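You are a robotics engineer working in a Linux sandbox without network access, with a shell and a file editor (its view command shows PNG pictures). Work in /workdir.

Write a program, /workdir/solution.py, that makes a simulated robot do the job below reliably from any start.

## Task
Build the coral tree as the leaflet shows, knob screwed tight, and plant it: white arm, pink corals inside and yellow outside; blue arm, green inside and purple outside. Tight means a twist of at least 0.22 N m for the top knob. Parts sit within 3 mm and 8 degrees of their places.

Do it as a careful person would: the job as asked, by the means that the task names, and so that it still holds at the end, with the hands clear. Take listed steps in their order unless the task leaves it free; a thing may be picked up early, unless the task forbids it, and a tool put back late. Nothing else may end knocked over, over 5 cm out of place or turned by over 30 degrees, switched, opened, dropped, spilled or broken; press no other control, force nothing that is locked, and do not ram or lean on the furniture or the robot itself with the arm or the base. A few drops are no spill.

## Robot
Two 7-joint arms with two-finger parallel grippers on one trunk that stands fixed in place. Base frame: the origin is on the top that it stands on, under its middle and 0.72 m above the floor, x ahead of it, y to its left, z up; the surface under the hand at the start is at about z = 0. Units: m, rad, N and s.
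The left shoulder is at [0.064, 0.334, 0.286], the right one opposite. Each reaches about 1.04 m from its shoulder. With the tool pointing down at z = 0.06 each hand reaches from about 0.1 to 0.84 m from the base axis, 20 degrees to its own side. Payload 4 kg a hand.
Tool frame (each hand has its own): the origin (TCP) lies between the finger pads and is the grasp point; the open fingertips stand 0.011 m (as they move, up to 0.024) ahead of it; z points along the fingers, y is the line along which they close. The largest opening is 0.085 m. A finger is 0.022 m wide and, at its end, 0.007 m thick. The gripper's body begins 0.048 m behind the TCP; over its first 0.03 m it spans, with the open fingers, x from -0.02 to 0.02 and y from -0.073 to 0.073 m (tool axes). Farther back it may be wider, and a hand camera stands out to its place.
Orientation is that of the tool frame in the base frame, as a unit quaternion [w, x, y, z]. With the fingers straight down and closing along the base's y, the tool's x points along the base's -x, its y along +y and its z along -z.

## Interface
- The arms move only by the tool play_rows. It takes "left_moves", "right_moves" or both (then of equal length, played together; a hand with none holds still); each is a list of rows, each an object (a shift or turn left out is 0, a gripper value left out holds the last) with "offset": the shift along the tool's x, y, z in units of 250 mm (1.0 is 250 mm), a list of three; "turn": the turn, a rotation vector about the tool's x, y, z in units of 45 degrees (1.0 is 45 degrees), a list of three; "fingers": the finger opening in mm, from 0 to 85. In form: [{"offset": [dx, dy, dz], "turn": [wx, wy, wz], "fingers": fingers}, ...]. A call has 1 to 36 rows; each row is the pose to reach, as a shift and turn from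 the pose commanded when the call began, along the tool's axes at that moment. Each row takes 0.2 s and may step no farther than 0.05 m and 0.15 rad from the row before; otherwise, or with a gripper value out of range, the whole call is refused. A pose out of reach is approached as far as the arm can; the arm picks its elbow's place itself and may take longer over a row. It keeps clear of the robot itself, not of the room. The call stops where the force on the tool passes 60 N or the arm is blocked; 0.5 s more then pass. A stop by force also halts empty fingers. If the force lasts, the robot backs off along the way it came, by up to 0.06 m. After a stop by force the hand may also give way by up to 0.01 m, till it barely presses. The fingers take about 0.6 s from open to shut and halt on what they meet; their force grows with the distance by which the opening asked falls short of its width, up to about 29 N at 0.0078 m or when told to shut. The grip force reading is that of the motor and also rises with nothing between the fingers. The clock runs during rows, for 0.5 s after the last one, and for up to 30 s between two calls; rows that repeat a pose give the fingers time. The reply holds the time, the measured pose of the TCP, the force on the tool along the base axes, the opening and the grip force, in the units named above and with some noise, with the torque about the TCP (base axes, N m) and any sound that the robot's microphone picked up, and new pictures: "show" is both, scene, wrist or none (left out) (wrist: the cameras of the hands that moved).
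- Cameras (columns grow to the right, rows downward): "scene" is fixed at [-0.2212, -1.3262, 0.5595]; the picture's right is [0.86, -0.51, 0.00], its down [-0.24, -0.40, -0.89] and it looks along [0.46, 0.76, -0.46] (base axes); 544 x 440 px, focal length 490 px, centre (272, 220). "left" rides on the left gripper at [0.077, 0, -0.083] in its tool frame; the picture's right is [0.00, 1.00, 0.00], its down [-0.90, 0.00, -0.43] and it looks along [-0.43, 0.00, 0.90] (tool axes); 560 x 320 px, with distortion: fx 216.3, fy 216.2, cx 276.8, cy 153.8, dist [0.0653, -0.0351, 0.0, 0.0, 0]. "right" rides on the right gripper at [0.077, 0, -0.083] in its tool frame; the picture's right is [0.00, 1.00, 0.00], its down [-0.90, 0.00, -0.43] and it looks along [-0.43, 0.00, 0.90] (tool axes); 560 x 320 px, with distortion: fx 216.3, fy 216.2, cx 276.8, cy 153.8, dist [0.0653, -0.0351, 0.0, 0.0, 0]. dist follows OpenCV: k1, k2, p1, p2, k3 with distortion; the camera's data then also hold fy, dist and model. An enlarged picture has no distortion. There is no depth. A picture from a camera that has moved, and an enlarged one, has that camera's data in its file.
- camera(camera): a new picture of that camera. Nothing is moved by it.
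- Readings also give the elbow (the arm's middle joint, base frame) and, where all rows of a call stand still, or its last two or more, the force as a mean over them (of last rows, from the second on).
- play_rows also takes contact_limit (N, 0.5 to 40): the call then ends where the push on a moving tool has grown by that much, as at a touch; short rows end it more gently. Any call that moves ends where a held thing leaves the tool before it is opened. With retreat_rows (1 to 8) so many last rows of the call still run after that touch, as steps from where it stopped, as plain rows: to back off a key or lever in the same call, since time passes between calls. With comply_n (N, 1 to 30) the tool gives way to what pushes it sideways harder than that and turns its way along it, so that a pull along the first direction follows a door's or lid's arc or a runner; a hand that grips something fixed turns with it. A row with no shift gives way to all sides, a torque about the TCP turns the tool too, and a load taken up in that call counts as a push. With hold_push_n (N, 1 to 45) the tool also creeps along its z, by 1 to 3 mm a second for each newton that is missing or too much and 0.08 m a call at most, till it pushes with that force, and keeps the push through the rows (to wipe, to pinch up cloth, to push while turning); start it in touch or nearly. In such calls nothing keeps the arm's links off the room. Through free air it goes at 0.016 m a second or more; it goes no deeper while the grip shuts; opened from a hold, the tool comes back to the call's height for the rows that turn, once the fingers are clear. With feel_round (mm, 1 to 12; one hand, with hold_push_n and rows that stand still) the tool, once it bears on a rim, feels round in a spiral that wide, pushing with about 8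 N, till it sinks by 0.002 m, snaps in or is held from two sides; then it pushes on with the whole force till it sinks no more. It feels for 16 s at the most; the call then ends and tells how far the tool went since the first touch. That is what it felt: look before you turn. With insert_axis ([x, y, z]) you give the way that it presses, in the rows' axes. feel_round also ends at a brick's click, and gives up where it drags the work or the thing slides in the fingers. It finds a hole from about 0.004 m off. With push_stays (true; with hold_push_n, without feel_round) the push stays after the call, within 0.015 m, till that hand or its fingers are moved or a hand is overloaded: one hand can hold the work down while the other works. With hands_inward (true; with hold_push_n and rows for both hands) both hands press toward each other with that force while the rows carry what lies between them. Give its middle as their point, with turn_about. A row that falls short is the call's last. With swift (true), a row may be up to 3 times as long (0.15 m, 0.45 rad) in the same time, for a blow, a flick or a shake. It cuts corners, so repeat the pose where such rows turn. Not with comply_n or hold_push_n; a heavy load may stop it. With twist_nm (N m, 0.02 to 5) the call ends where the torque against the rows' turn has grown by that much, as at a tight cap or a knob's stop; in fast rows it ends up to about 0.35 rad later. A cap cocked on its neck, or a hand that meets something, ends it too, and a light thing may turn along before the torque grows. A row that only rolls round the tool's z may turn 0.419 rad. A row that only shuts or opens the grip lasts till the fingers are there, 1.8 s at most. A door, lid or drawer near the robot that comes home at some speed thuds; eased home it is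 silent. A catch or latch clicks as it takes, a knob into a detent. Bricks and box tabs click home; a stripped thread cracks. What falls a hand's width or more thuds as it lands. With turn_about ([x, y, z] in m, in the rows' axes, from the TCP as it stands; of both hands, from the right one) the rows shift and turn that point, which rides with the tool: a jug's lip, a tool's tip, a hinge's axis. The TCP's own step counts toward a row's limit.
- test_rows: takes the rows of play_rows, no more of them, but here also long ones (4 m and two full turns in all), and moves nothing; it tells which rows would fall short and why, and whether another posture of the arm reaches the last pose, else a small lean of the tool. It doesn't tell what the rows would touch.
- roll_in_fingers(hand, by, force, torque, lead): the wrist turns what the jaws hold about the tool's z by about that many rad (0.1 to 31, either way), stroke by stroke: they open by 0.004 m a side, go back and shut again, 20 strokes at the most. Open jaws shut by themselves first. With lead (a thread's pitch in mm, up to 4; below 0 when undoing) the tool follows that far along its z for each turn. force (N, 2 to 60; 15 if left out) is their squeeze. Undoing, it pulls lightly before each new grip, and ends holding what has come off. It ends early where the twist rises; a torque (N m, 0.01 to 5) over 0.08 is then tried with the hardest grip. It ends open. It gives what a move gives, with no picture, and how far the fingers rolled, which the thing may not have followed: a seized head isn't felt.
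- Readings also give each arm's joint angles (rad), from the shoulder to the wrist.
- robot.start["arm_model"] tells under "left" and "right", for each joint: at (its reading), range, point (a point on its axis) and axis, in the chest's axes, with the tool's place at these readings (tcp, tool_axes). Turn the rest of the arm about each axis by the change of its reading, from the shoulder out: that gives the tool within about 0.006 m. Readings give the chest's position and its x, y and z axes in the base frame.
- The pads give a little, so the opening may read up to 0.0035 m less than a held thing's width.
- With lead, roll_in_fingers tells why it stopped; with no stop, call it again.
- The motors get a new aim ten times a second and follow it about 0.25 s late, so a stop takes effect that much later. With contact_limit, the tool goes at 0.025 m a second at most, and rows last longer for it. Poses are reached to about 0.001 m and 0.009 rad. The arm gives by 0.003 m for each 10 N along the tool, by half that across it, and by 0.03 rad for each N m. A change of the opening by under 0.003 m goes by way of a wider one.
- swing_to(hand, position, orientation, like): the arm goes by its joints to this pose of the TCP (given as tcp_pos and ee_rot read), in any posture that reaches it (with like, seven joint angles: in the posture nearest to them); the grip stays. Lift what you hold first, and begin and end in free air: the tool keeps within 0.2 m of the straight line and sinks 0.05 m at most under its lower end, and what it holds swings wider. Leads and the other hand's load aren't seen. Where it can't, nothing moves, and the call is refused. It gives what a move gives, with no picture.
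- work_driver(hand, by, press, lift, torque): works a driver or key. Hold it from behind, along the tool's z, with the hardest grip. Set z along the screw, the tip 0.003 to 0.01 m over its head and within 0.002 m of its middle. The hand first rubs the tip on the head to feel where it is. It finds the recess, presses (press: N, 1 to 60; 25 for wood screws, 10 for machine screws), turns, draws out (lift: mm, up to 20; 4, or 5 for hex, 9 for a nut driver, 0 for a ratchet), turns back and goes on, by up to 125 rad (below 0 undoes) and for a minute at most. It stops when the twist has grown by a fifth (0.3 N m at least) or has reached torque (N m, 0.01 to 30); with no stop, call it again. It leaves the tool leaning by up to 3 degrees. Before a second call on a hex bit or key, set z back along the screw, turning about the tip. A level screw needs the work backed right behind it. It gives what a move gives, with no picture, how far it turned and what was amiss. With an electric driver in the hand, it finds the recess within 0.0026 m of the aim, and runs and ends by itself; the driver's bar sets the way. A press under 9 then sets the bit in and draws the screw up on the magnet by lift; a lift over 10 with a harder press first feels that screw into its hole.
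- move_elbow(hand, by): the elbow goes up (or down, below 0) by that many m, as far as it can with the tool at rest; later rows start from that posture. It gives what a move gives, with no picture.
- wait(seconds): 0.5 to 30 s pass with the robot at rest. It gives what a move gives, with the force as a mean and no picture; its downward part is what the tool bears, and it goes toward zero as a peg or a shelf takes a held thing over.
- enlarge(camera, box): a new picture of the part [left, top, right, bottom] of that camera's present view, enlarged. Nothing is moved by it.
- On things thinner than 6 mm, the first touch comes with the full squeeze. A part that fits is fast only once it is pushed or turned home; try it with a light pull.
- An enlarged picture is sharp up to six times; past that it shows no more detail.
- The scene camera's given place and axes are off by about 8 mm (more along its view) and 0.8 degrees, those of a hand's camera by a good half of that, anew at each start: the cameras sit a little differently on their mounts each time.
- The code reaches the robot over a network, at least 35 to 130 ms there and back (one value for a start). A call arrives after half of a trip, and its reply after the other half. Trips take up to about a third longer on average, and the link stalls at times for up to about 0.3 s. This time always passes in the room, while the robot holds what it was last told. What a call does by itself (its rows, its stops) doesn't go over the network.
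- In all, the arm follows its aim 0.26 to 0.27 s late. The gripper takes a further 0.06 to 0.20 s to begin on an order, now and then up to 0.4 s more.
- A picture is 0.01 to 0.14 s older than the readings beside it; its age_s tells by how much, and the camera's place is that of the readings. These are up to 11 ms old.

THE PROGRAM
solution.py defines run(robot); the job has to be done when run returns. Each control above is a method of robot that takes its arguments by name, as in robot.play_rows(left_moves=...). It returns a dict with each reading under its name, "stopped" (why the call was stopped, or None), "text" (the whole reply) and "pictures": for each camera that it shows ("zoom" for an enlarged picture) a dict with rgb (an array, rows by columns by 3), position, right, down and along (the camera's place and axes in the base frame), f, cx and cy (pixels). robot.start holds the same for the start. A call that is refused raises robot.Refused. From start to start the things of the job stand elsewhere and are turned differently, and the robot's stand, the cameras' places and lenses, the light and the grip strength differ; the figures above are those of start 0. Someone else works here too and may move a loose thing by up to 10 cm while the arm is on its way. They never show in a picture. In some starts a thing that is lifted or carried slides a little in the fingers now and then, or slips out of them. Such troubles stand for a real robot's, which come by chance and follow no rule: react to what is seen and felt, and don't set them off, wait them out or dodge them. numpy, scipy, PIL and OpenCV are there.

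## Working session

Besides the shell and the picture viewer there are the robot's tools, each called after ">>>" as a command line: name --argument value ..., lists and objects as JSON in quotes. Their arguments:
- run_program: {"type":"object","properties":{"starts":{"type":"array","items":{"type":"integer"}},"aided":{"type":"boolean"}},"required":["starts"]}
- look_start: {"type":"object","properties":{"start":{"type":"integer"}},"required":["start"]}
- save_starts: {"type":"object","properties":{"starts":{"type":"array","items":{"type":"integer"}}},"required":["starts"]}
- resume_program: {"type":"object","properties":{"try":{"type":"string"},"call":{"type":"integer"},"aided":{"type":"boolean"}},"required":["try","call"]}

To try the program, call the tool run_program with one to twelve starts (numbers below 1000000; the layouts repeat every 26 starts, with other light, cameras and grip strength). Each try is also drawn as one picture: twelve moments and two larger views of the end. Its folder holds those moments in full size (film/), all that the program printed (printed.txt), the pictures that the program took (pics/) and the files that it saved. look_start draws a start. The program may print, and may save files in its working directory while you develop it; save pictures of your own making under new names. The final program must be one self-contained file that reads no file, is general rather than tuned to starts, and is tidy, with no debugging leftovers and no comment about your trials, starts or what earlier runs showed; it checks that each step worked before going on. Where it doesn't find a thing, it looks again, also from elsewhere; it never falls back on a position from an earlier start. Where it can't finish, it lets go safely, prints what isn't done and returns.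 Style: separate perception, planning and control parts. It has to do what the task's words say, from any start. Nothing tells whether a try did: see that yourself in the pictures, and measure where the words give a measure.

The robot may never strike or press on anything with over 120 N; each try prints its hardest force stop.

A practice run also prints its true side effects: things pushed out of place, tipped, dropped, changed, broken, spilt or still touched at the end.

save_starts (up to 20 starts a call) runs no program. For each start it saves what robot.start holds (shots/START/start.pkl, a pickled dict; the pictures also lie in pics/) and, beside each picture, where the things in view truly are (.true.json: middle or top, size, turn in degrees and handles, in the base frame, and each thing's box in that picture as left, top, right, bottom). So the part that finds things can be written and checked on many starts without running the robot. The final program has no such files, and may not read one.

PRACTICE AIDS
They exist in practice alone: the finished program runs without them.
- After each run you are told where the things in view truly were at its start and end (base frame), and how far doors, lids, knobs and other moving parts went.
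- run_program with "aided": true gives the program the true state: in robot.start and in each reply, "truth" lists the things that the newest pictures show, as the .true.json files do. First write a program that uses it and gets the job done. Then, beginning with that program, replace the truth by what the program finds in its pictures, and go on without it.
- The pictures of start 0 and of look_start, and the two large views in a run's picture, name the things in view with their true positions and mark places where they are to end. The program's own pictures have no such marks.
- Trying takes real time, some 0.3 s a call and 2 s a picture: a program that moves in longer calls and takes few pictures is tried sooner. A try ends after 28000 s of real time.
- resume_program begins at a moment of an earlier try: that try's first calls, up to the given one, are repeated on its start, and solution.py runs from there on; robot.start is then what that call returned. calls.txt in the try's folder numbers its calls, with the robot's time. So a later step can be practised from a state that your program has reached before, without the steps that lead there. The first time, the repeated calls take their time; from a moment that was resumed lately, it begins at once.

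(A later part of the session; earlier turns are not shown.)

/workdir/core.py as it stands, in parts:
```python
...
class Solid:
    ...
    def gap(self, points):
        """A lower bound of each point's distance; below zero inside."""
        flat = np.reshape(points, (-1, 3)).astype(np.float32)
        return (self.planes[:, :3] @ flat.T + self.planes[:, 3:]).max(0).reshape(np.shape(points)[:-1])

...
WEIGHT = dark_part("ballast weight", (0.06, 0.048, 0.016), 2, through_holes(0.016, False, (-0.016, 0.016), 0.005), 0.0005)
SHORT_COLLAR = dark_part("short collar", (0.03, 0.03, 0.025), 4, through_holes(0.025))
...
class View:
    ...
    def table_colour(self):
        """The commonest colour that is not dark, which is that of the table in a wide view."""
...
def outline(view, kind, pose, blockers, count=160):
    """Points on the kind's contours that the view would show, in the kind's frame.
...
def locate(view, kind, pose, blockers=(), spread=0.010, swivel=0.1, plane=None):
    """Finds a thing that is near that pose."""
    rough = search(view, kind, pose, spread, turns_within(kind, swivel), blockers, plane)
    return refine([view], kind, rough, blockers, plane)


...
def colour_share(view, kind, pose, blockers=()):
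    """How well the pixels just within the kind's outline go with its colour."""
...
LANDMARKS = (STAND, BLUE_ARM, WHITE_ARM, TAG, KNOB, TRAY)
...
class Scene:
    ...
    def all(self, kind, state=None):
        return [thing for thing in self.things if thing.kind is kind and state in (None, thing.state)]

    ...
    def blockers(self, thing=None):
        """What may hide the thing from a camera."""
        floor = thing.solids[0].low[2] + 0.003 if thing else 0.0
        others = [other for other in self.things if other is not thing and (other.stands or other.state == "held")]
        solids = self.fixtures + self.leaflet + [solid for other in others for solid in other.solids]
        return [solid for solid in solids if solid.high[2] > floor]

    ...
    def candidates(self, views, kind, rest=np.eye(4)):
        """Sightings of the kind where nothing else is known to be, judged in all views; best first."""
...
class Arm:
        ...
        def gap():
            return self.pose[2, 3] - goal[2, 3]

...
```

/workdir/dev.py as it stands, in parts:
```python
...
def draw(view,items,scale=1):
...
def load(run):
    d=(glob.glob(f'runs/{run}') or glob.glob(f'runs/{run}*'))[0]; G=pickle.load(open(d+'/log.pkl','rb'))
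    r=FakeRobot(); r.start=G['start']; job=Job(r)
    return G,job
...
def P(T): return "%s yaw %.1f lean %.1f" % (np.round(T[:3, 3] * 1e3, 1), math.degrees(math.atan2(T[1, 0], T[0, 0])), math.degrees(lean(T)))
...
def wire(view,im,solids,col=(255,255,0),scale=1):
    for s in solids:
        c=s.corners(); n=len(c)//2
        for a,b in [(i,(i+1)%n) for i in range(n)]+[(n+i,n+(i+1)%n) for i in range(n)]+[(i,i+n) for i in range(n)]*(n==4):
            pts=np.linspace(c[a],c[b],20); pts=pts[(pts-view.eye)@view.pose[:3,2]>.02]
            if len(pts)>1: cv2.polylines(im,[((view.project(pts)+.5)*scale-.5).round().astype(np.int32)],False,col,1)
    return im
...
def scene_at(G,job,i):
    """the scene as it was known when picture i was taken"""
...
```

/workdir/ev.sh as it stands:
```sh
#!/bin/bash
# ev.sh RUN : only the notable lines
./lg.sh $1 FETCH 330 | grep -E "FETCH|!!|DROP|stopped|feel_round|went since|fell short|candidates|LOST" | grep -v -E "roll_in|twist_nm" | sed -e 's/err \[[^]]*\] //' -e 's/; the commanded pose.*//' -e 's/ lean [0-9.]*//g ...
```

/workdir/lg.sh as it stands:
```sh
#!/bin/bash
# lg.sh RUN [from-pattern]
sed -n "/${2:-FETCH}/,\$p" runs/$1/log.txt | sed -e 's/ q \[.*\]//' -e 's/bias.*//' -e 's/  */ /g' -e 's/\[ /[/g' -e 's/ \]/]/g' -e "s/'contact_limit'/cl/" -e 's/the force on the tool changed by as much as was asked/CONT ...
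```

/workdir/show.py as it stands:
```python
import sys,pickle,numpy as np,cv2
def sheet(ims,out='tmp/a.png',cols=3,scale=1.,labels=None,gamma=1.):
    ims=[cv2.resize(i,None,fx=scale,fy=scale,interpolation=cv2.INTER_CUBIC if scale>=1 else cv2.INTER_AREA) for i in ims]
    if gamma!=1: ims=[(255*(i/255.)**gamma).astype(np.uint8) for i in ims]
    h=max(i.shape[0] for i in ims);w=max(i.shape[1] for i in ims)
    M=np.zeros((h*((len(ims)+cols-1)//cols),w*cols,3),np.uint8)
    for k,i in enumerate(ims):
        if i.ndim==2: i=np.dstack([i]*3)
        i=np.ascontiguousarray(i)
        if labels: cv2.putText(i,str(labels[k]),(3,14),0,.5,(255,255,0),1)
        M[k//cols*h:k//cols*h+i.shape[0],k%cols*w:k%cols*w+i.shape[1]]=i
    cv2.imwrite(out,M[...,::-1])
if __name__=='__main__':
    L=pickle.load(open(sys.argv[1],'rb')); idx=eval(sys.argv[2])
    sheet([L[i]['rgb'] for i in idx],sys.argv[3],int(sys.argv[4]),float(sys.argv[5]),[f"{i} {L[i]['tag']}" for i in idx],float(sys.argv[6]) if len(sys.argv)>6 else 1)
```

```bash
cd /workdir && sed -n '/363.5 FETCH/,$p' runs/020_start5/log.txt | cut -c1-420 | head -30; sed -n '164,170p' runs/020_start5/calls.txt | cut -c1-900
```

```text
 363.5 FETCH white arm right tilt -22 off 35 gap 11 cost 1.68 (pick 0.00) from [ 295.8 -910.6    0. ] yaw 16.2 lean 0.0 to [ 290.5 -519.5   62. ] yaw -89.9 lean 0.0
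 365.2   play 1  #157 r [ 379.6 -331.1  112.7] yaw 104.8 lean 168.1 err [-0.8  1.3  0. ] F [-1.1 -0.8  0.2] M [ 0.01 -0.02  0.01] op 57.9 q [-0.21  0.4  -0.03  2.14 -0.27  0.71  2.22] 
 366.7   play 4  #158 r [ 378.7 -331.2  193.2] yaw 104.8 lean 168.0 err [-0.9 -0.1  0.5] F [ 0.  -0.2 -0.4] M [ 0.03 -0.04  0.01] op 57.9 q [-0.21  0.24 -0.02  2.02 -0.22  0.99  2.14] 
 370.5   swing #159 r [ 328.9 -900.7  107. ] yaw 16.4 lean 158.0 err [-0.4  0.1 -0.3] F [ 0.4  0.2 -0.3] M [0.03 0.02 0.01] op 57.5 q [-0.95  1.04  0.02  0.87  0.36  1.38  1.15] 
 370.5   pic 33 carry_out/_fetch/fetch bias [ 0.06  0.26  0.24  0.38 -2.1   1.05]
 370.5     seen white arm sight q 0.94 sight 0.74 col 1.00 d [ 0.12 -0.84  0.  ] tool [-0.12  0.84  0.04] rot [-0.03 -0.   -0.07]
 371.7   play 2  #161 r [ 329.9 -902.3  107.4] yaw 16.6 lean 157.9 err [ 0.4 -0.7  0.2] F [-0.5 -0.5  0.4] M [0.03 0.02 0.01] op 57.5 q [-0.95  1.05  0.02  0.85  0.36  1.39  1.16] 
 375.4   play 16 {'contact_limit': 5} #162 r [ 327.8 -901.2   25.3] yaw 16.5 lean 157.9 err [-1.7  0.4 -1.9] F [ 0.2  0.2 -0.2] M [-0.04 -0.02  0.03] op 58.1 q [-0.95  1.15  0.03  0.92  0.36  1.24  1.1 ] 
 375.4   pic 34 carry_out/_fetch/fetch bias [-0.26  0.16 -0.02  0.97 -1.46  1.4 ]
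 375.4     seen white arm is_at_hand q 0.94 sight 0.55 col 0.98 d [0.05 0.26 0.  ] tool [ 0.12 -0.23 -0.05] rot [0.01 0.   0.02]
 377.2   play 1  #164 r [ 328.1 -901.3   25.7] yaw 16.6 lean 157.9 err [-1.   0.4 -1.3] F [-0.1 -0.2  0.8] M [-0.09  0.26 -0.04] op 35.9 q [-0.95  1.14  0.03  0.92  0.36  1.24  1.1 ] 
 378.6   play 4  #165 r [ 329.  -901.3   46.8] yaw 16.6 lean 158.1 err [-0.4  0.3 -0.5] F [ 0.   0.7 -1.7] M [ 0.01 -0.08 -0.02] op 35.9 q [-0.95  1.11  0.02  0.91  0.36  1.27  1.11] 
 379.8 LOST white arm
 379.8 DROP #166 r [ 330.4 -901.8  106.9] yaw 16.0 lean 158.0 err [ 1.  -0.2 -0.4] F [-0.2 -0.3  0.2] M [-0.04 -0.03  0.01] op 25.4 q [-0.95  1.05  0.02  0.86  0.35  1.38  1.15] None
 379.8 !! play Mishap('the white arm has slipped out of the fingers')
 379.8 !! fetch Mishap('the white arm has slipped out of the fingers')
 380.8   play 5  #167 r [ 325.8 -897.4   93.2] yaw 16.6 lean 157.4 err [-3.5  4.2  0. ] F [-1.2  0.9 -6.2] M [-0.1   0.21  0.04] op 0.1 q [-0.95  1.06  0.03  0.86  0.35  1.38  1.15] stopped in row 2 (right hand): the held thing left the tool; the commanded pose is now the measured one
 380.8 !! build Mishap('stopped in row 2 (right hand): the held thing left the tool; the commanded pose is now the measured one')
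 382.7   play 6  #168 r [ 326.5 -897.3  269.9] yaw 16.5 lean 157.3 err [0. 0. 0.] F [-0.8  0.2  0.6] M [ 0.03 -0.03 -0.01] op 0.1 q [-0.95  0.99  0.04  0.46  0.35  1.83  1.32] the arm fell short
164 377.2 s play_rows
165 378.6 s play_rows
166 379.8 s play_rows
167 380.8 s play_rows
168 382.7 s play_rows
```

```bash
cd /workdir && cat runs/0{18,20}_*/log.txt | grep -o "stopped in row.*" | sed 's/row [0-9]*/row/; s/([a-z]* hand)//' | sort | uniq -c; ./ev.sh 020_start4 260; ./ev.sh 020_start7 260 | tail -8;  ./ev.sh 020_start11 200
```

```text
     23 stopped in row : it sank and bears again, or is held from two sides; the commanded pose is now the measured one
      4 stopped in row : the arm was blocked (hand on something outside); the commanded pose is now the measured one
     36 stopped in row : the force on the tool changed by as much as was asked; the commanded pose now lies on the row's line, as far along as the tool got
      1 stopped in row : the held thing left the tool; the commanded pose is now the measured one
      1 stopped in row : the held thing left the tool; the commanded pose is now the measured one')
      6 stopped in row : the torque grew by the amount asked; the commanded pose is now the measured one
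 49.5 FETCH ballast weight right tilt -0 off -0 gap 11 from [416.4 74.9 0.] yaw 145.0 to [290. -192.3 12.] yaw 0.0
 95.4 FETCH ballast weight right tilt 22 off -4 gap 11 from [103.8 -35.2 0.] yaw 159.5 to [220. 77.8 0.] yaw 150.0
 123.4 !! fetch Mishap('the ballast weight is not between the fingers')
 124.8 FETCH ballast weight right tilt -30 off -6 gap 11 from [103.9 -35. 0.] yaw 160.2 to [220. 77.8 0.] yaw 150.0
 161.5 FETCH ballast weight right tilt -12 off 0 gap 11 from [220. 77.8 0.] yaw 150.0 to [290.3 -48.7 12.] yaw -0.2
 200.8 FETCH long collar right tilt -48 off 8 gap 11 from [142.1 -239.6 0.] yaw 67.6 to [289.9 -119.5 12.] yaw 90.0
 240.8 FETCH short collar right tilt -12 off -0 gap 11 from [297.1 -290.3 0.] yaw 76.8 to [480. -502.2 0.] yaw 45.0
 263.5 !! fetch Mishap('the short collar is not between the fingers')
 272.6 LOST short collar
 275.6 candidates short collar 0.1s [(0.7, '[235.1 -341.4 0.] yaw 74.6')]
 278.8 candidates short collar 0.1s [(0.47, '[234.6 -341.1 0.] yaw 74.5')]
 288.5 candidates short collar 0.2s [(0.72, '[234.5 -341.8 0.] yaw 73.5'), (0.33, '[561.8 -769.9 0.] yaw 26.4')]
 292.1 candidates short collar 0.3s []
 297.6 candidates short collar 0.4s []
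 303.2 candidates short collar 0.2s []
 318.8 candidates short collar 0.2s [(0.72, '[235.1 -342.2 0.] yaw 73.2')]
 324.5 candidates short collar 0.5s [(0.3, '[556.6 -878.3 0.] yaw 35.7')]
 328.3 candidates short collar 0.6s []
 338.2 candidates short collar 0.5s [(0.76, '[235. -341.6 0.] yaw 76.4'), (0.26, '[304.2 -645.4 0.] yaw 0.6')]
 346.6 candidates short collar 0.2s [(0.62, '[237. -334.2 0.] yaw 75.5'), (0.28, '[358.9 597.4 0.] yaw 55.3')]
 357.5 candidates short collar 0.2s [(0.63, '[235.8 -344.2 0.] yaw -16.2')]
 368.3 candidates short collar 0.3s [(0.24, '[328.8 666.9 0.] yaw 5.3')]
 377.6 candidates short collar 0.2s []
 377.6 !! build Mishap('the short collar is not to be found')
 167.1 FETCH long collar right tilt -48 off -8 gap 11 from [177.7 -611.3 0.] yaw 64.2 to [289.6 -519.6 12.] yaw 179.9
 223.0 FETCH long collar right tilt 12 off -0 gap 11 from [289.2 -663.1 0.] yaw 78.8 to [140. -650. 0.] yaw 60.0
 278.1 FETCH white arm right tilt -22 off -35 gap 11 from [245.9 -892.8 0.] yaw 7.2 to [289.1 -520. 62.] yaw 90.1
 292.7 !! fetch Mishap('the white arm is not between the fingers')
 296.3 LOST white arm
 300.6 candidates white arm 0.6s [(0.96, '[325.3 -951.8 0.] yaw 5.9')]
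 304.2 candidates white arm 0.7s [(0.96, '[325.2 -952. 0.] yaw 6.0')]
 304.2 !! build Mishap('no hand can bring the white arm to its place')
 49.4 FETCH ballast weight left tilt -22 off -0 gap 11 from [121.7 -52. 0.] yaw 5.7 to [289.9 -191.9 12.] yaw -0.0
 144.6 FETCH ballast weight left tilt -0 off -0 gap 11 from [430.9 69.8 0.] yaw 0.9 to [380. 77.3 0.] yaw 0.0
 178.4 FETCH ballast weight left tilt -12 off -0 gap 11 from [380. 77.3 0.] yaw 0.0 to [294.5 -48.6 12.] yaw 177.6
 208.6 play 5 {cl: 8} #82 l [294.9 -47.4 55.5] yaw 87.6 F [-0.5 1.4 -1.8] M [0.02 -0.03 0.] op 60.0 stopped in row 5 (left hand): CONTACT
 213.8 text: ['the left tool went since the first touch: [-0.002, 0.0029, -0.021]']
 213.8 play 2 {'feel_round': 4} #83 l [293. -44.5 34.2] yaw 87.7 F [-0.3 0.4 -2.2] M [-0.01 0.06 0.01] op 60.0 stopped in row 2 (left hand): it sank and bears again, or is held from two sides
 218.0 FETCH long collar left tilt -22 off 3 gap 11 from [79.8 -212.4 0.] yaw 31.9 to [400. -302.7 0.] yaw 75.0
 254.4 FETCH long collar left tilt 62 off 0 gap 11 from [400. -302.7 0.] yaw 75.0 to [291.5 -120.5 12.] yaw 87.6
 298.7 FETCH white arm right tilt -22 off 50 gap 11 from [375.9 -524.2 0.] yaw 0.2 to [291.3 -119.1 62.] yaw 87.0
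 340.6 play 20 {cl: 8} #144 r [293.9 -69. 191.2] yaw 87.0 F [-1.7 2.1 -1.4] M [0.07 0.07 -0.03] op 35.9 stopped in row 20 (right hand): CONTACT
 353.2 play 2 {'feel_round': 4} #145 r [293.8 -69.5 111.3] yaw 87.0 F [-1. 2.8 -1.3] M [0.06 0.04 -0.03] op 35.9 the arm fell short
 369.3 FETCH long collar left tilt -12 off 2 gap 11 from [172. -285.6 0.] yaw 20.7 to [400. -302.7 0.] yaw 60.0
 419.9 FETCH long collar left tilt 48 off 8 gap 11 from [400. -302.7 0.] yaw 60.0 to [291.6 -118.9 74.] yaw 88.9
 453.0 play 20 {cl: 8} #186 l [298.5 -110.2 214.1] yaw -93.7 F [0.2 0.2 0.1] M [0.03 0.01 0.01] op 30.1 stopped in row 19 (left hand): CONTACT
 467.6 text: ['the left tool went since the first touch: [-0.0045, -0.0006, -0.0803]']
 467.6 play 2 {'feel_round': 4} #187 l [294. -111. 133.7] yaw -93.0 F [0.3 -0.1 -0.1] M [0.03 -0.01 -0.02] op 30.1 the arm fell short
 477.9 FETCH blue arm right tilt -12 off -33 gap 11 from [243.9 -434. 0.] yaw 174.9 to [293.2 -120.8 124.] yaw 177.0
 518.2 FETCH short collar left tilt -0 off 0 gap 11 from [224.4 -295.6 0.] yaw 29.6 to [294.7 -119.3 136.] yaw -1.0
 561.7 FETCH number tag left tilt 12 off 2 gap 11 from [289.8 -336.1 0.] yaw 79.5 to [294.7 -119.3 161.] yaw 89.0
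 591.1 FETCH top knob left tilt -0 off 0 gap 11 from [210.5 88.7 0.] yaw 11.6 to [292.4 -120.6 174.] yaw 11.9
 804.2 text: ['fingers rolled: 9.634', 'strokes: 6', 'stopped: the twist at the wrist rose to the torque asked for']
 821.6 FETCH pink coral left tilt -12 off 2 gap 11 from [352.8 241.8 22.] yaw 1.8 to [285.7 -200.6 74.] yaw -65.3
 858.3 FETCH pink coral left tilt -12 off 2 gap 11 from [246.7 182.3 22.] yaw 1.8 to [303. -42.3 74.] yaw 69.7
 891.1 FETCH yellow coral left tilt -0 off 0 gap 11 from [406.8 243.5 22.] yaw 1.8 to [278.9 -249.9 74.] yaw -170.3
 917.8 play 6 {cl: 8} #337 l [284.2 -252.1 115.4] yaw -80.7 F [0.6 0.6 0.6] M [0. 0.01 -0.02] op 27.9 stopped in row 5 (left hand): CONTACT
 925.5 text: ['the left tool went since the first touch: [0.0017, 0.0049, -0.0177]']
 925.5 play 2 {'feel_round': 4} #338 l [286.8 -247.5 97.5] yaw -80.6 F [-0.7 -0.2 -0.1] M [0.01 0.02 0.01] op 27.9 stopped in row 2 (left hand): it sank and bears again, or is held from two sides
 932.0 FETCH yellow coral left tilt -12 off -1 gap 11 from [300.6 184.1 22.] yaw 1.8 to [305.3 8.7 74.] yaw -170.2
 965.8 FETCH green coral left tilt -0 off 0 gap 11 from [354.6 185.8 22.] yaw 1.8 to [349.2 -124.1 136.] yaw -3.4
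 990.5 play 6 {cl: 8} #374 l [355.5 -123.5 177.1] yaw -3.6 F [0.4 -0.3 1.4] M [0.04 0.01 -0.01] op 27.3 stopped in row 4 (left hand): CONTACT
 994.9 text: ['the left tool went since the first touch: [-0.0017, 0.0018, -0.018]']
 994.9 play 2 {'feel_round': 4} #375 l [353.1 -121.4 159.] yaw -3.6 F [-0.9 0.5 -0.1] M [0.05 0. 0.02] op 27.2 stopped in row 2 (left hand): it sank and bears again, or is held from two sides
1001.8 FETCH green coral left tilt -12 off 2 gap 11 from [244.9 238.3 22.] yaw 1.8 to [233.6 -117.9 136.] yaw 161.8
1036.5 FETCH purple coral left tilt -0 off -0 gap 11 from [408.6 187.5 22.] yaw 1.8 to [402.6 -128.2 136.] yaw -33.2
1065.7 FETCH purple coral left tilt 12 off 2 gap 11 from [298.9 240. 22.] yaw 1.8 to [182.8 -110.7 136.] yaw -18.2
1090.1 play 6 {cl: 8} #432 l [185.9 -109.9 179.8] yaw 177.0 F [0.9 1. 0.3] M [0.05 -0.02 0.01] op 29.5 stopped in row 3 (left hand): CONTACT
1107.4 text: ['the left tool went since the first touch: [-0.0008, 0.0001, -0.0003]']
1107.4 play 2 {'feel_round': 4} #433 l [185.1 -110.1 179.4] yaw 177.0 F [2.3 -0.2 7.9] M [-0.01 -0.08 0.05] op 28.8 
1119.8 play 4 {cl: 8} #442 l [186.4 -116.4 179.] yaw 177.0 F [0.2 0. 0.4] M [0.01 0. -0.01] op 28.8 stopped in row 4 (left hand): CONTACT
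1125.8 text: ['the left tool went since the first touch: [0.0011, -0.0022, -0.0174]']
1125.8 play 2 {'feel_round': 4} #443 l [187.7 -118.5 161.3] yaw 177.0 F [-0.6 0.4 1.6] M [0.03 0.05 -0.02] op 28.8 stopped in row 2 (left hand): it sank and bears again, or is held from two sides
```

```bash
cd /workdir && grep -E "pic |seen |reviewed" runs/020_start4/log.txt | sed 's/bias.*//' | sed -n '12,60p' | cut -c1-170
```

```text
  85.7   pic 9 carry_out/deliver/check_aim 
  85.7     seen stand sight q 0.87 sight 0.29 col 0.93 d [ 0.08 -0.36  0.  ] tool [ 0.36 -0.07  0.  ] rot [-0.  -0.   0.2]
 115.9   pic 10 carry_out/_fetch/fetch 
 115.9     seen ballast weight sight q 0.91 sight 0.68 col 0.90 d [0.27 0.04 0.  ] tool [-0.22  0.13 -0.09] rot [-0.06  0.    0.14]
 120.9   pic 11 carry_out/_fetch/fetch 
 120.9     seen ballast weight is_at_hand q 0.00 sight 0.00 col 0.00 d [0. 0. 0.] tool [0. 0. 0.] rot [-0.  0.  0.]
 124.8   pic 12 ry_out/review/glance/look_at 
 124.8     seen ballast weight sight q 0.68 sight 0.93 col 0.88 d [-0.19  0.11  0.  ] tool [0.2  0.   0.09] rot [ 0.36 -0.   -0.76]
 124.8     reviewed [('stand', '[ 290.  -120.7    0. ] yaw 89.8'), ('blue arm', '[ 335. -403.    0.] yaw 1.1'), ('white arm', '[ 235.3 -520.3    0. ] yaw 9.0'), ('tray', 
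 139.2   pic 13 carry_out/_fetch/fetch 
 139.2     seen ballast weight sight q 0.94 sight 0.96 col 0.99 d [-0.1   0.08  0.  ] tool [-0.11 -0.04  0.06] rot [ 0.42 -0.    0.72]
 144.2   pic 14 carry_out/_fetch/fetch 
 144.2     seen ballast weight is_at_hand q 0.82 sight 0.94 col 0.96 d [0.06 0.03 0.  ] tool [ 0.04 -0.05 -0.02] rot [ 0.03 -0.    0.06]
 152.2   pic 15 carry_out/deliver/check_aim 
 173.9   pic 16 carry_out/_fetch/fetch 
 173.9     seen ballast weight sight q 0.94 sight 1.00 col 0.95 d [ 1.08 -0.7   0.  ] tool [ 0.07 -1.29 -0.02] rot [-0.02  0.   -0.1 ]
 179.2   pic 17 carry_out/_fetch/fetch 
 179.2     seen ballast weight is_at_hand q 0.84 sight 1.00 col 0.91 d [-0.03  0.04  0.  ] tool [-0.01  0.05  0.  ] rot [0.03 0.   0.14]
 190.8   pic 18 carry_out/deliver/check_aim 
 190.8     seen stand sight q 0.98 sight 0.34 col 1.00 d [-0.11  1.14  0.  ] tool [ 1.11 -0.11 -0.23] rot [-0.05 -0.   -0.22]
 207.2   pic 19 carry_out/_fetch/fetch 
 207.2     seen long collar sight q 0.92 sight 1.00 col 0.86 d [-0.21  0.99  0.  ] tool [ 0.56 -0.57 -0.62] rot [ 0.09 -0.    0.08]
 212.1   pic 20 carry_out/_fetch/fetch 
 212.1     seen long collar is_at_hand q 0.61 sight 1.00 col 0.33 d [ 0.16 -1.92  0.  ] tool [-1.14  0.89  1.27] rot [-1.29  0.   -1.16]
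 220.8   pic 21 carry_out/deliver/check_aim 
 220.8     seen stand sight q 0.87 sight 0.28 col 1.00 d [-0.22  0.6   0.  ] tool [ 0.4  -0.22 -0.44] rot [0.35 0.   0.31]
 255.8   pic 22 carry_out/_fetch/fetch 
 255.8     seen short collar sight q 0.95 sight 1.00 col 0.74 d [ 0.4  -0.04  0.  ] tool [ 0.39 -0.05 -0.08] rot [ 0.03 -0.    0.13]
 260.8   pic 23 carry_out/_fetch/fetch 
 260.8     seen short collar is_at_hand q 0.07 sight 1.00 col 0.00 d [-2.09 -2.11  0.  ] tool [-1.52  2.52  0.34] rot [-1.72  0.04 -8.05]
 272.6   pic 24 ry_out/review/glance/look_at 
 272.6     seen long collar sight q 0.93 sight 1.00 col 0.99 d [-0.11  0.52  0.  ] tool [0.46 0.16 0.22] rot [-0.01  0.    0.03]
 272.6     seen short collar sight q 0.03 sight 1.00 col 0.02 d [-2.76  1.39  0.  ] tool [ 2.34 -1.7   1.11] rot [  5.59  -0.01 -11.83]
 272.6     reviewed [('stand', '[ 289.7 -118.9    0. ] yaw 89.6'), ('blue arm', '[ 335. -403.    0.] yaw 1.1'), ('white arm', '[ 235.3 -520.3    0. ] yaw 9.0'), ('tray', 
 275.6   pic 25 ind_lost/hunt/glance/look_at 
 278.8   pic 26 ind_lost/hunt/glance/look_at 
 288.5   pic 27 ind_lost/hunt/glance/look_at 
 292.1   pic 28 ind_lost/hunt/glance/look_at 
 297.6   pic 29 ind_lost/hunt/glance/look_at 
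 303.2   pic 30 ind_lost/hunt/glance/look_at 
 318.8   pic 31 ind_lost/hunt/glance/look_at 
 324.5   pic 32 ind_lost/hunt/glance/look_at 
 328.3   pic 33 ind_lost/hunt/glance/look_at 
 338.2   pic 34 ind_lost/hunt/glance/look_at 
 346.6   pic 35 ind_lost/hunt/glance/look_at 
 357.5   pic 36 ind_lost/hunt/glance/look_at 
 368.3   pic 37 ind_lost/hunt/glance/look_at 
 377.6   pic 38 ind_lost/hunt/glance/look_at 
```

```bash
cd /workdir && cat > t17.py <<'E'
from dev import *
G,job=load('020_start4'); ims=[]
v=scene_at(G,job,11); th=job.scene.all(WEIGHT,'loose')[0]; im=v.raw.copy(); wire(v,im,th.solids); ims.append(im)
for b in job.scene.blockers(th)+v.hand_solids:
    if b.gap(v.eye)<0.01: print('eye in',P(b.pose),b.size,b.gap(v.eye))
for i in (25,26,27):
    v=scene_at(G,job,i); c=job.scene.candidates([v],SHORT_COLLAR); ims.append(draw(v,[('',x) for x in c])); print(c[0].quality,colour_share(v,SHORT_COLLAR,c[0].pose),v.table_colour())
sheet(ims,'tmp/a.png',2,1.3)
E
python t17.py
```

```text
0.7001969097944093 0.838799774646759 [167.51 167.98 168.51]
0.4706846187592151 0.8147946000099182 [150.35 151.28 148.33]
0.7157988024338625 0.8477674126625061 [136.22 134.58 133.2 ]
```

View /workdir/tmp/a.png

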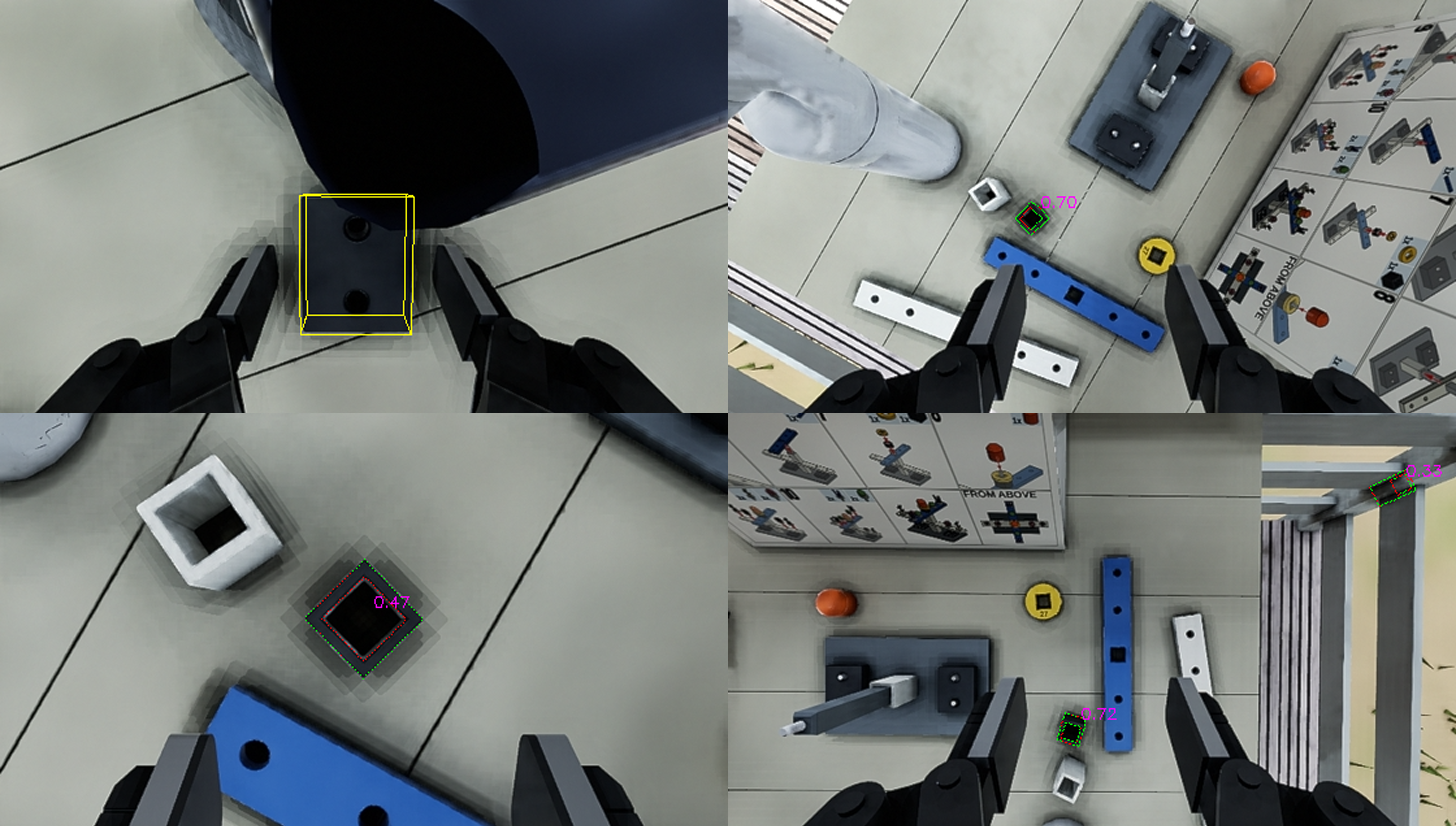

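```bash
cd /workdir && ./lg.sh 020_start11 FETCH 190 | sed -n '1,95p' | grep -v "^ *[0-9.]* pic" | sed -e 's/ lean [0-9.]*//' -e 's/ M \[[^]]*\]//'
```

```text
 49.4 FETCH ballast weight left tilt -22 off -0 gap 11 cost 3.04 (pick 0.01) from [121.7 -52. 0.] yaw 5.7 to [289.9 -191.9 12.] yaw -0.0 lean 0.0
 66.8 swing #18 r [178.4 -583.8 450.4] yaw -65.1 err [0.1 -0.1 0.4] F [0.5 0.2 0.5] op 84.9 
 73.2 swing #19 l [326.4 249.9 283.6] yaw -90.1 err [-0.1 -0.3 0.1] F [-0.6 -0.5 -0.2] op 85.2 
 74.6 play 4 #20 l [327.8 250.7 161.] yaw -90.1 err [1.3 0.5 -2.5] F [-0.8 0.2 -0.2] op 85.2 
 80.9 swing #23 l [296.3 232.2 353.2] yaw -30.2 err [-0.1 -0.5 -0.3] F [0.5 -0.8 -0.3] op 85.2 
 90.3 swing #25 l [326.5 180.4 163.9] yaw 90.1 err [-0. -0.1 0.4] F [0.5 0.3 -1.3] op 85.2 
 107.0 swing #27 l [361.1 214.8 302.9] yaw -179.7 err [-0.3 -0.5 -0.6] F [-0.3 0.5 -0.4] op 85.2 
 109.0 play 1 #29 l [361.4 215.2 303.3] yaw 180.0 err [0. -0.1 -0.5] F [-0.8 -0.1 0.] op 82.7 
 118.2 swing #30 l [121.9 -55.3 143.1] yaw -84.3 err [-0.1 0.2 -0.2] F [-1. 0. -0.1] op 82.7 
 119.3 play 2 #31 l [122.2 -55.4 102.7] yaw -84.3 err [0.2 0.1 -0.6] F [0.3 -0.6 0.3] op 82.7 
 119.3 seen ballast weight sight q 0.75 sight 1.00 col 0.97 d [-0.5 -1.55 0.] tool [1.38 0.65 -0.56] rot [0.82 -0. 2.02]
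 120.4 play 2 #33 l [121.9 -57.4 103.4] yaw -86.3 err [0.5 -0.4 0.1] F [-0.6 -0.9 -0.2] op 82.7 
 124.2 play 16 {cl: 5} #34 l [123.9 -56.8 23.2] yaw -86.3 err [2.5 0.2 -0.1] F [-0.2 0.1 0.3] op 82.7 
 124.2 seen ballast weight is_at_hand q 0.43 sight 1.00 col 0.84 d [2.55 -1.32 0.] tool [1.37 -2.45 -0.56] rot [1.08 -0.01 2.67]
 126.1 play 1 #36 l [123.2 -56.9 23.5] yaw -86.4 err [1.8 0.3 0.3] F [-0.6 0.1 0.] op 59.9 
 127.5 play 4 #37 l [122.7 -56.3 44.1] yaw -86.4 err [1.3 0.7 0.7] F [-0.1 0.1 -4.6] op 59.9 
 128.7 play 3 #38 l [122.5 -56.2 105.2] yaw -86.4 err [1.1 0.8 1.8] F [-0.6 -1. -4.3] op 59.9 
 130.4 play 4 #39 l [123.6 -55.2 185.1] yaw -86.4 err [1.1 1. -0.1] F [0.3 -0.5 -5.2] op 59.9 
 133.6 swing #40 l [290.2 -195.4 175.5] yaw -89.8 err [0.3 0. 0.] F [0.5 -0.3 -4.6] op 59.9 
 134.8 play 3 #41 l [289.6 -196.9 96.1] yaw -89.8 err [-0.3 -1.5 0.6] F [-0.1 0.1 -5.3] op 59.9 
 134.8 seen stand sight q 0.85 sight 0.38 col 0.98 d [1.55 -0.57 0.] tool [0.53 -1.55 -0.22] rot [0.88 -0. 2.19]
 135.9 play 2 #43 l [288.2 -197.1 95.4] yaw -92.8 err [-0.1 -1.2 -0.1] F [0. 0.2 -4.7] op 59.9 
 137.7 play 6 {cl: 8} #44 l [288.8 -197.4 68.5] yaw -92.6 err [0.5 -1.5 0.] F [-0.3 -0.1 -4.4] op 59.9 
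 139.3 play 5 {cl: 8} #45 l [289.4 -196.2 47.1] yaw -92.6 err [1.1 -0.3 -0.4] F [-0.7 -0.2 -4.9] op 59.9 
 141.2 play 6 {cl: 8} #46 l [289.2 -195.7 36.5] yaw -92.6 err [0.9 0.2 0.7] F [-0.3 -1.3 -4.5] op 59.9 
 142.2 play 1 #47 l [289.2 -195.8 36.8] yaw -92.6 err [0.9 0.1 1.] F [-0.2 -0.2 0.2] op 72.2 
 143.4 play 3 #48 l [288.1 -195.7 56.] yaw -92.6 err [-0.2 0.2 0.2] F [-0.8 0.4 0.9] op 72.2 
 144.6 play 3 #49 l [287.3 -196.4 116.2] yaw -92.6 err [-1. -0.5 0.4] F [-1. -0.1 -0.1] op 72.2 
 144.6 FETCH ballast weight left tilt -0 off -0 gap 11 cost 1.57 (pick 0.00) from [430.9 69.8 0.] yaw 0.9 to [380. 77.3 0.] yaw 0.0 lean 0.0
 148.8 play 1 #50 l [287.4 -196.5 116.] yaw -92.6 err [-0.9 -0.6 0.2] F [1.3 0.2 0.4] op 70.6 
 150.4 play 4 #51 l [287. -197. 196.1] yaw -92.6 err [-0.4 -0.5 0.1] F [-0.4 -1.1 -0.3] op 70.6 
 151.8 play 4 #52 l [288.7 -147.9 260.5] yaw -92.6 err [1.3 0.6 0.5] F [0.2 -0.1 0.2] op 70.6 
 158.7 swing #53 l [431. 70.2 103.] yaw -179.0 err [0.1 0.4 -0.1] F [0.8 -0.8 0.5] op 70.6 
 158.7 seen ballast weight sight q 0.66 sight 1.00 col 0.99 d [0.08 -0.74 0.] tool [-0.07 -0.74 -0.] rot [0. -0. 2.36]
 159.8 play 2 #55 l [430.9 69.6 103.4] yaw 178.5 err [-0.1 0.5 0.3] F [-0.1 -0.8 0.2] op 70.6 
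 163.6 play 16 {cl: 5} #56 l [431.1 69.3 22.3] yaw 178.5 err [0.1 0.2 -0.8] F [0.6 -0.5 0.3] op 70.6 
 163.6 seen ballast weight is_at_hand q 0.40 sight 0.89 col 0.99 d [-0.55 -0.58 0.] tool [0.54 -0.59 -0.] rot [0. -0. 0.88]
 165.5 play 1 #58 l [431. 70.1 23.] yaw 178.5 err [0.1 0.8 -0.2] F [-0.3 -0.1 -0.4] op 48.2 
 166.7 play 3 #59 l [431.1 69.9 43.1] yaw 178.5 err [0.1 0.8 0.1] F [-0.6 0.3 -4.] op 48.2 
 167.9 play 3 #60 l [432.3 69.3 102.7] yaw 178.5 err [1.3 0.2 -0.3] F [-0.6 0.7 -5.1] op 48.2 
 169.2 swing #61 l [379.6 77.1 83.2] yaw -179.9 err [-0.4 -0.2 0.2] F [0.9 -0.8 -5.2] op 48.2 
 170.3 play 2 #63 l [379. 77.5 83.1] yaw -179.9 err [-1. 0.2 0.] F [-0.6 -0.1 -4.7] op 48.2 
 173.0 play 10 {cl: 8} #64 l [379.8 78.7 34.3] yaw -179.9 err [-0.2 1.4 -0.8] F [-0.2 0. -4.5] op 48.2 
 174.8 play 6 {cl: 8} #65 l [380.4 77.5 23.7] yaw -179.9 err [0.4 0.2 0.3] F [0.1 -0.2 -5.3] op 48.2 
 175.8 play 1 #66 l [381.1 76.7 24.2] yaw -179.9 err [1.1 -0.6 0.8] F [0.4 0.3 -0.1] op 60.6 
 177.0 play 3 #67 l [380.7 77.4 43.4] yaw -179.9 err [0.7 0.1 0.] F [1.1 0.8 0.4] op 60.6 
 178.4 play 4 #68 l [380.3 76.8 104.7] yaw -179.9 err [0.3 -0.5 1.3] F [0.7 0.5 0.1] op 60.6 
 178.4 FETCH ballast weight left tilt -12 off -0 gap 11 cost 0.53 (pick 0.00) from [380. 77.3 0.] yaw 0.0 to [294.5 -48.6 12.] yaw 177.6 lean 0.0
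 179.4 play 1 #69 l [380.3 76.7 104.4] yaw -180.0 err [0.3 -0.6 1.] F [-0.7 -0.3 -0.1] op 82.5 
 185.6 swing #70 l [380.2 75.6 102.3] yaw -90.2 err [0.2 0.3 -0.2] F [-0.3 0.3 0.] op 82.5 
 185.6 seen ballast weight sight q 0.68 sight 1.00 col 0.97 d [0.4 -0.92 0.] tool [0.9 -0.4 -0.19] rot [0.41 -0.01 1.92]
 186.7 play 2 #72 l [379.8 74.3 103.4] yaw -91.9 err [-0.5 -0.1 0.9] F [-0.6 0.6 -0.9] op 82.5 
 190.5 play 16 {cl: 5} #73 l [380.4 74.8 22.1] yaw -91.9 err [0.1 0.4 -0.4] F [0.9 -0.1 -0.4] op 82.5 
 190.5 seen ballast weight is_at_hand q 0.49 sight 1.00 col 0.92 d [2.8 -0.92 0.] tool [0.81 -2.83 -0.18] rot [0.04 -0. 0.21]
 192.4 play 1 #75 l [381.1 74.1 22.4] yaw -91.8 err [0.6 -0.3 -0.2] F [-0.4 -0.6 0.6] op 60.6 
 193.6 play 3 #76 l [380. 75. 42.8] yaw -91.8 err [-0.3 0.6 0.4] F [0.5 -0.5 -4.5] op 60.6 
 194.8 play 3 #77 l [379.8 73.9 101.4] yaw -92.0 err [-0.5 -0.5 -1.] F [-0.1 -0.5 -5.3] op 60.6 
 204.1 swing #78 l [294.6 -46.3 94.4] yaw 87.6 err [0. 0.1 0.] F [0.4 -0.7 -5.] op 60.0 
 204.1 seen stand sight q 0.70 sight 0.34 col 0.95 d [-2.1 1.34 0.] tool [1.23 -2.16 -0.25] rot [-0.01 -0. -0.03]
 205.2 play 2 #80 l [294.6 -46.1 95.3] yaw 87.6 err [0.1 0.3 0.8] F [0.2 0.1 -4.6] op 60.0 
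 207.0 play 6 {cl: 8} #81 l [294.7 -46.9 68.] yaw 87.6 err [0.2 -0.5 0.5] F [0.7 -0.3 -4.2] op 60.0 
 208.6 play 5 {cl: 8} #82 l [294.9 -47.4 55.5] yaw 87.6 err [0.4 -1. -0.] F [-0.5 1.4 -1.8] op 60.0 stopped in row 5 (left hand): CONTACT; the commanded pose now
 213.8 text: ['the left tool went since the first touch: [-0.002, 0.0029, -0.021]']
 213.8 play 2 {'hold_push_n': 8, 'feel_round': 4} #83 l [293. -44.5 34.2] yaw 87.7 err [0. 0. 0.] F [-0.3 0.4 -2.2] op 60.0 stopped in row 2 (left hand): it sa
 215.4 play 1 #84 l [293. -44.4 34.1] yaw 87.7 err [0. 0.1 -0.1] F [-0.4 0.8 0.1] op 72.0 
 216.8 play 4 #85 l [293.2 -44.9 53.8] yaw 87.7 err [0.2 -0.4 -0.4] F [-0.3 -0.4 0.1] op 72.0 
 218.0 play 3 #86 l [293.9 -44.9 116.] yaw 87.7 err [0.9 -0.4 1.8] F [-0.2 0.6 0.] op 72.0 
 218.0 FETCH long collar left tilt -22 off 3 gap 11 cost 2.66 (pick 0.00) from [79.8 -212.4 0.] yaw 31.9 to [400. -302.7 0.] yaw 75.0 lean 0.0
 227.9 play 1 #87 l [294. -44.6 115.6] yaw 87.7 err [1. -0.1 1.4] F [0.4 0.2 -0.2] op 51.9 
 229.8 play 6 #88 l [293.9 -45.2 276.6] yaw 87.7 err [-0.1 -0.6 1.] F [-0.6 -1.4 -0.5] op 51.9 
 233.0 swing #89 l [82.2 -210.6 127.3] yaw 31.9 err [-0.5 -0. -0.7] F [0.1 -0.1 -1.] op 51.9 
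 233.0 seen long collar sight q 0.90 sight 1.00 col 0.99 d [1.29 -1.95 0.] tool [0.06 2.34 -0.03] rot [0.84 0. 2.05]
 234.1 play 2 #91 l [84.4 -212.6 127.7] yaw 29.9 err [0.4 0. -0.3] F [-0.2 0. 0.1] op 51.6 
 237.9 play 16 {cl: 5} #92 l [83.5 -212.1 47.7] yaw 29.9 err [-0.5 0.5 -0.3] F [0.2 0.5 -0.5] op 51.6 
 237.9 seen long collar is_at_hand q 0.35 sight 0.84 col 0.50 d [1.15 4.1 0.] tool [2.81 -2.99 -1.13] rot [1.03 0. 2.56]
 240.0 play 1 #94 l [83.5 -212.5 47.8] yaw 29.8 err [-0.5 0.4 -0.] F [0.4 0.2 0.6] op 30.5 
 241.4 play 4 #95 l [83.2 -212.8 69.1] yaw 29.8 err [-0.9 -0.1 1.1] F [1. 0.2 -1.3] op 30.0 
 242.6 play 3 #96 l [83.7 -212.2 129.7] yaw 29.8 err [-0.4 0.5 1.7] F [-0.3 -0.5 -0.7] op 30.0 
 245.2 swing #97 l [401.4 -299.8 107.2] yaw 75.1 err [0.6 0.1 -0.6] F [0.3 0.4 -0.1] op 30.0 
```

```bash
cd /workdir && cat > t18.py <<'E'
from dev import *
import core
for run in sorted(glob.glob('runs/018*')+glob.glob('runs/02*')):
    G,job=load(run[5:]); L=G['pics']
    idx=[i for i,p in enumerate(L) if 'calibrate' in p['tag'] or (p['hand']=='left' and 'listcomp' in p['tag'])]
    last={p['hand']:p['error'] for p in L}
    print(run,idx,{h:e*1e3 for h,e in last.items()})
G,job=load('020_start11'); L=G['pics']; idx=[i for i,p in enumerate(L) if p['hand']=='left'][1:5]
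views=[scene_at(G,job,i) for i in idx]; sc=job.scene; ims=[]
for v in views:
    S=[(t.kind.name[:3],locate(v,t.kind,t.pose,sc.blockers(t),.025,.03)) for t in sc.things if t.kind in LANDMARKS and outline(v,t.kind,t.pose,sc.blockers(t))[3]>.5]
    ims.append(draw(v,S))
sheet(ims,'tmp/a.png',2,1.3)
E
python t18.py
```

```text
runs/018_start10 [11, 12, 13, 14, 15] {'right': array([-5.41,  4.17, 10.26, -8.12,  0.84, -2.24]), 'left': array([ 0.04, -2.52,  1.23, -4.52,  3.6 ,  3.55])}
runs/018_start12 [] {'right': array([ 0.36, -0.22, -0.72,  1.57, -8.94, 10.2 ])}
runs/018_start6 [7, 8, 9, 10, 11] {'right': array([ 1.58,  0.57,  3.73,  0.93,  5.7 , -5.18]), 'left': array([ 4.22, -3.59,  5.89,  8.49,  2.76, -3.07])}
runs/018_start9 [58, 59, 60, 61, 62] {'right': array([ 2.9 ,  3.73,  4.2 , -5.55,  3.88,  0.01]), 'left': array([-6.46,  3.97,  6.07, -0.69,  1.84, 23.78])}
runs/020_start11 [7, 8, 9, 10, 11] {'right': array([ 0.61, -1.56, -3.02, -2.02,  6.76,  4.06]), 'left': array([ 3.73,  0.16, -5.62,  3.36, 11.5 , 31.78])}
runs/020_start14 [10, 11, 12, 13, 14] {'right': array([-5.39,  2.56,  4.17, -4.59,  3.18,  3.64]), 'left': array([-2.91, -4.47,  4.6 ,  2.66, -5.63,  5.58])}
runs/020_start4 [] {'right': array([-1.44, -2.79,  8.01,  0.31,  3.7 , -4.09])}
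runs/020_start5 [10, 11, 12, 13, 14] {'right': array([-3.11,  2.37, -1.43, -2.09,  2.04,  5.21]), 'left': array([-5.02,  0.63, -6.23,  1.22,  3.91, 26.15])}
runs/020_start7 [] {'right': array([1.31, 1.47, 2.69, 9.29, 2.48, 3.18])}
runs/020_start8 [71, 72, 73, 74, 75] {'right': array([-1.98, -1.37,  7.59, -7.8 , -3.76, -5.95]), 'left': array([ -0.04,  -1.08,  -0.36,   3.54,  -1.89, -17.28])}
```

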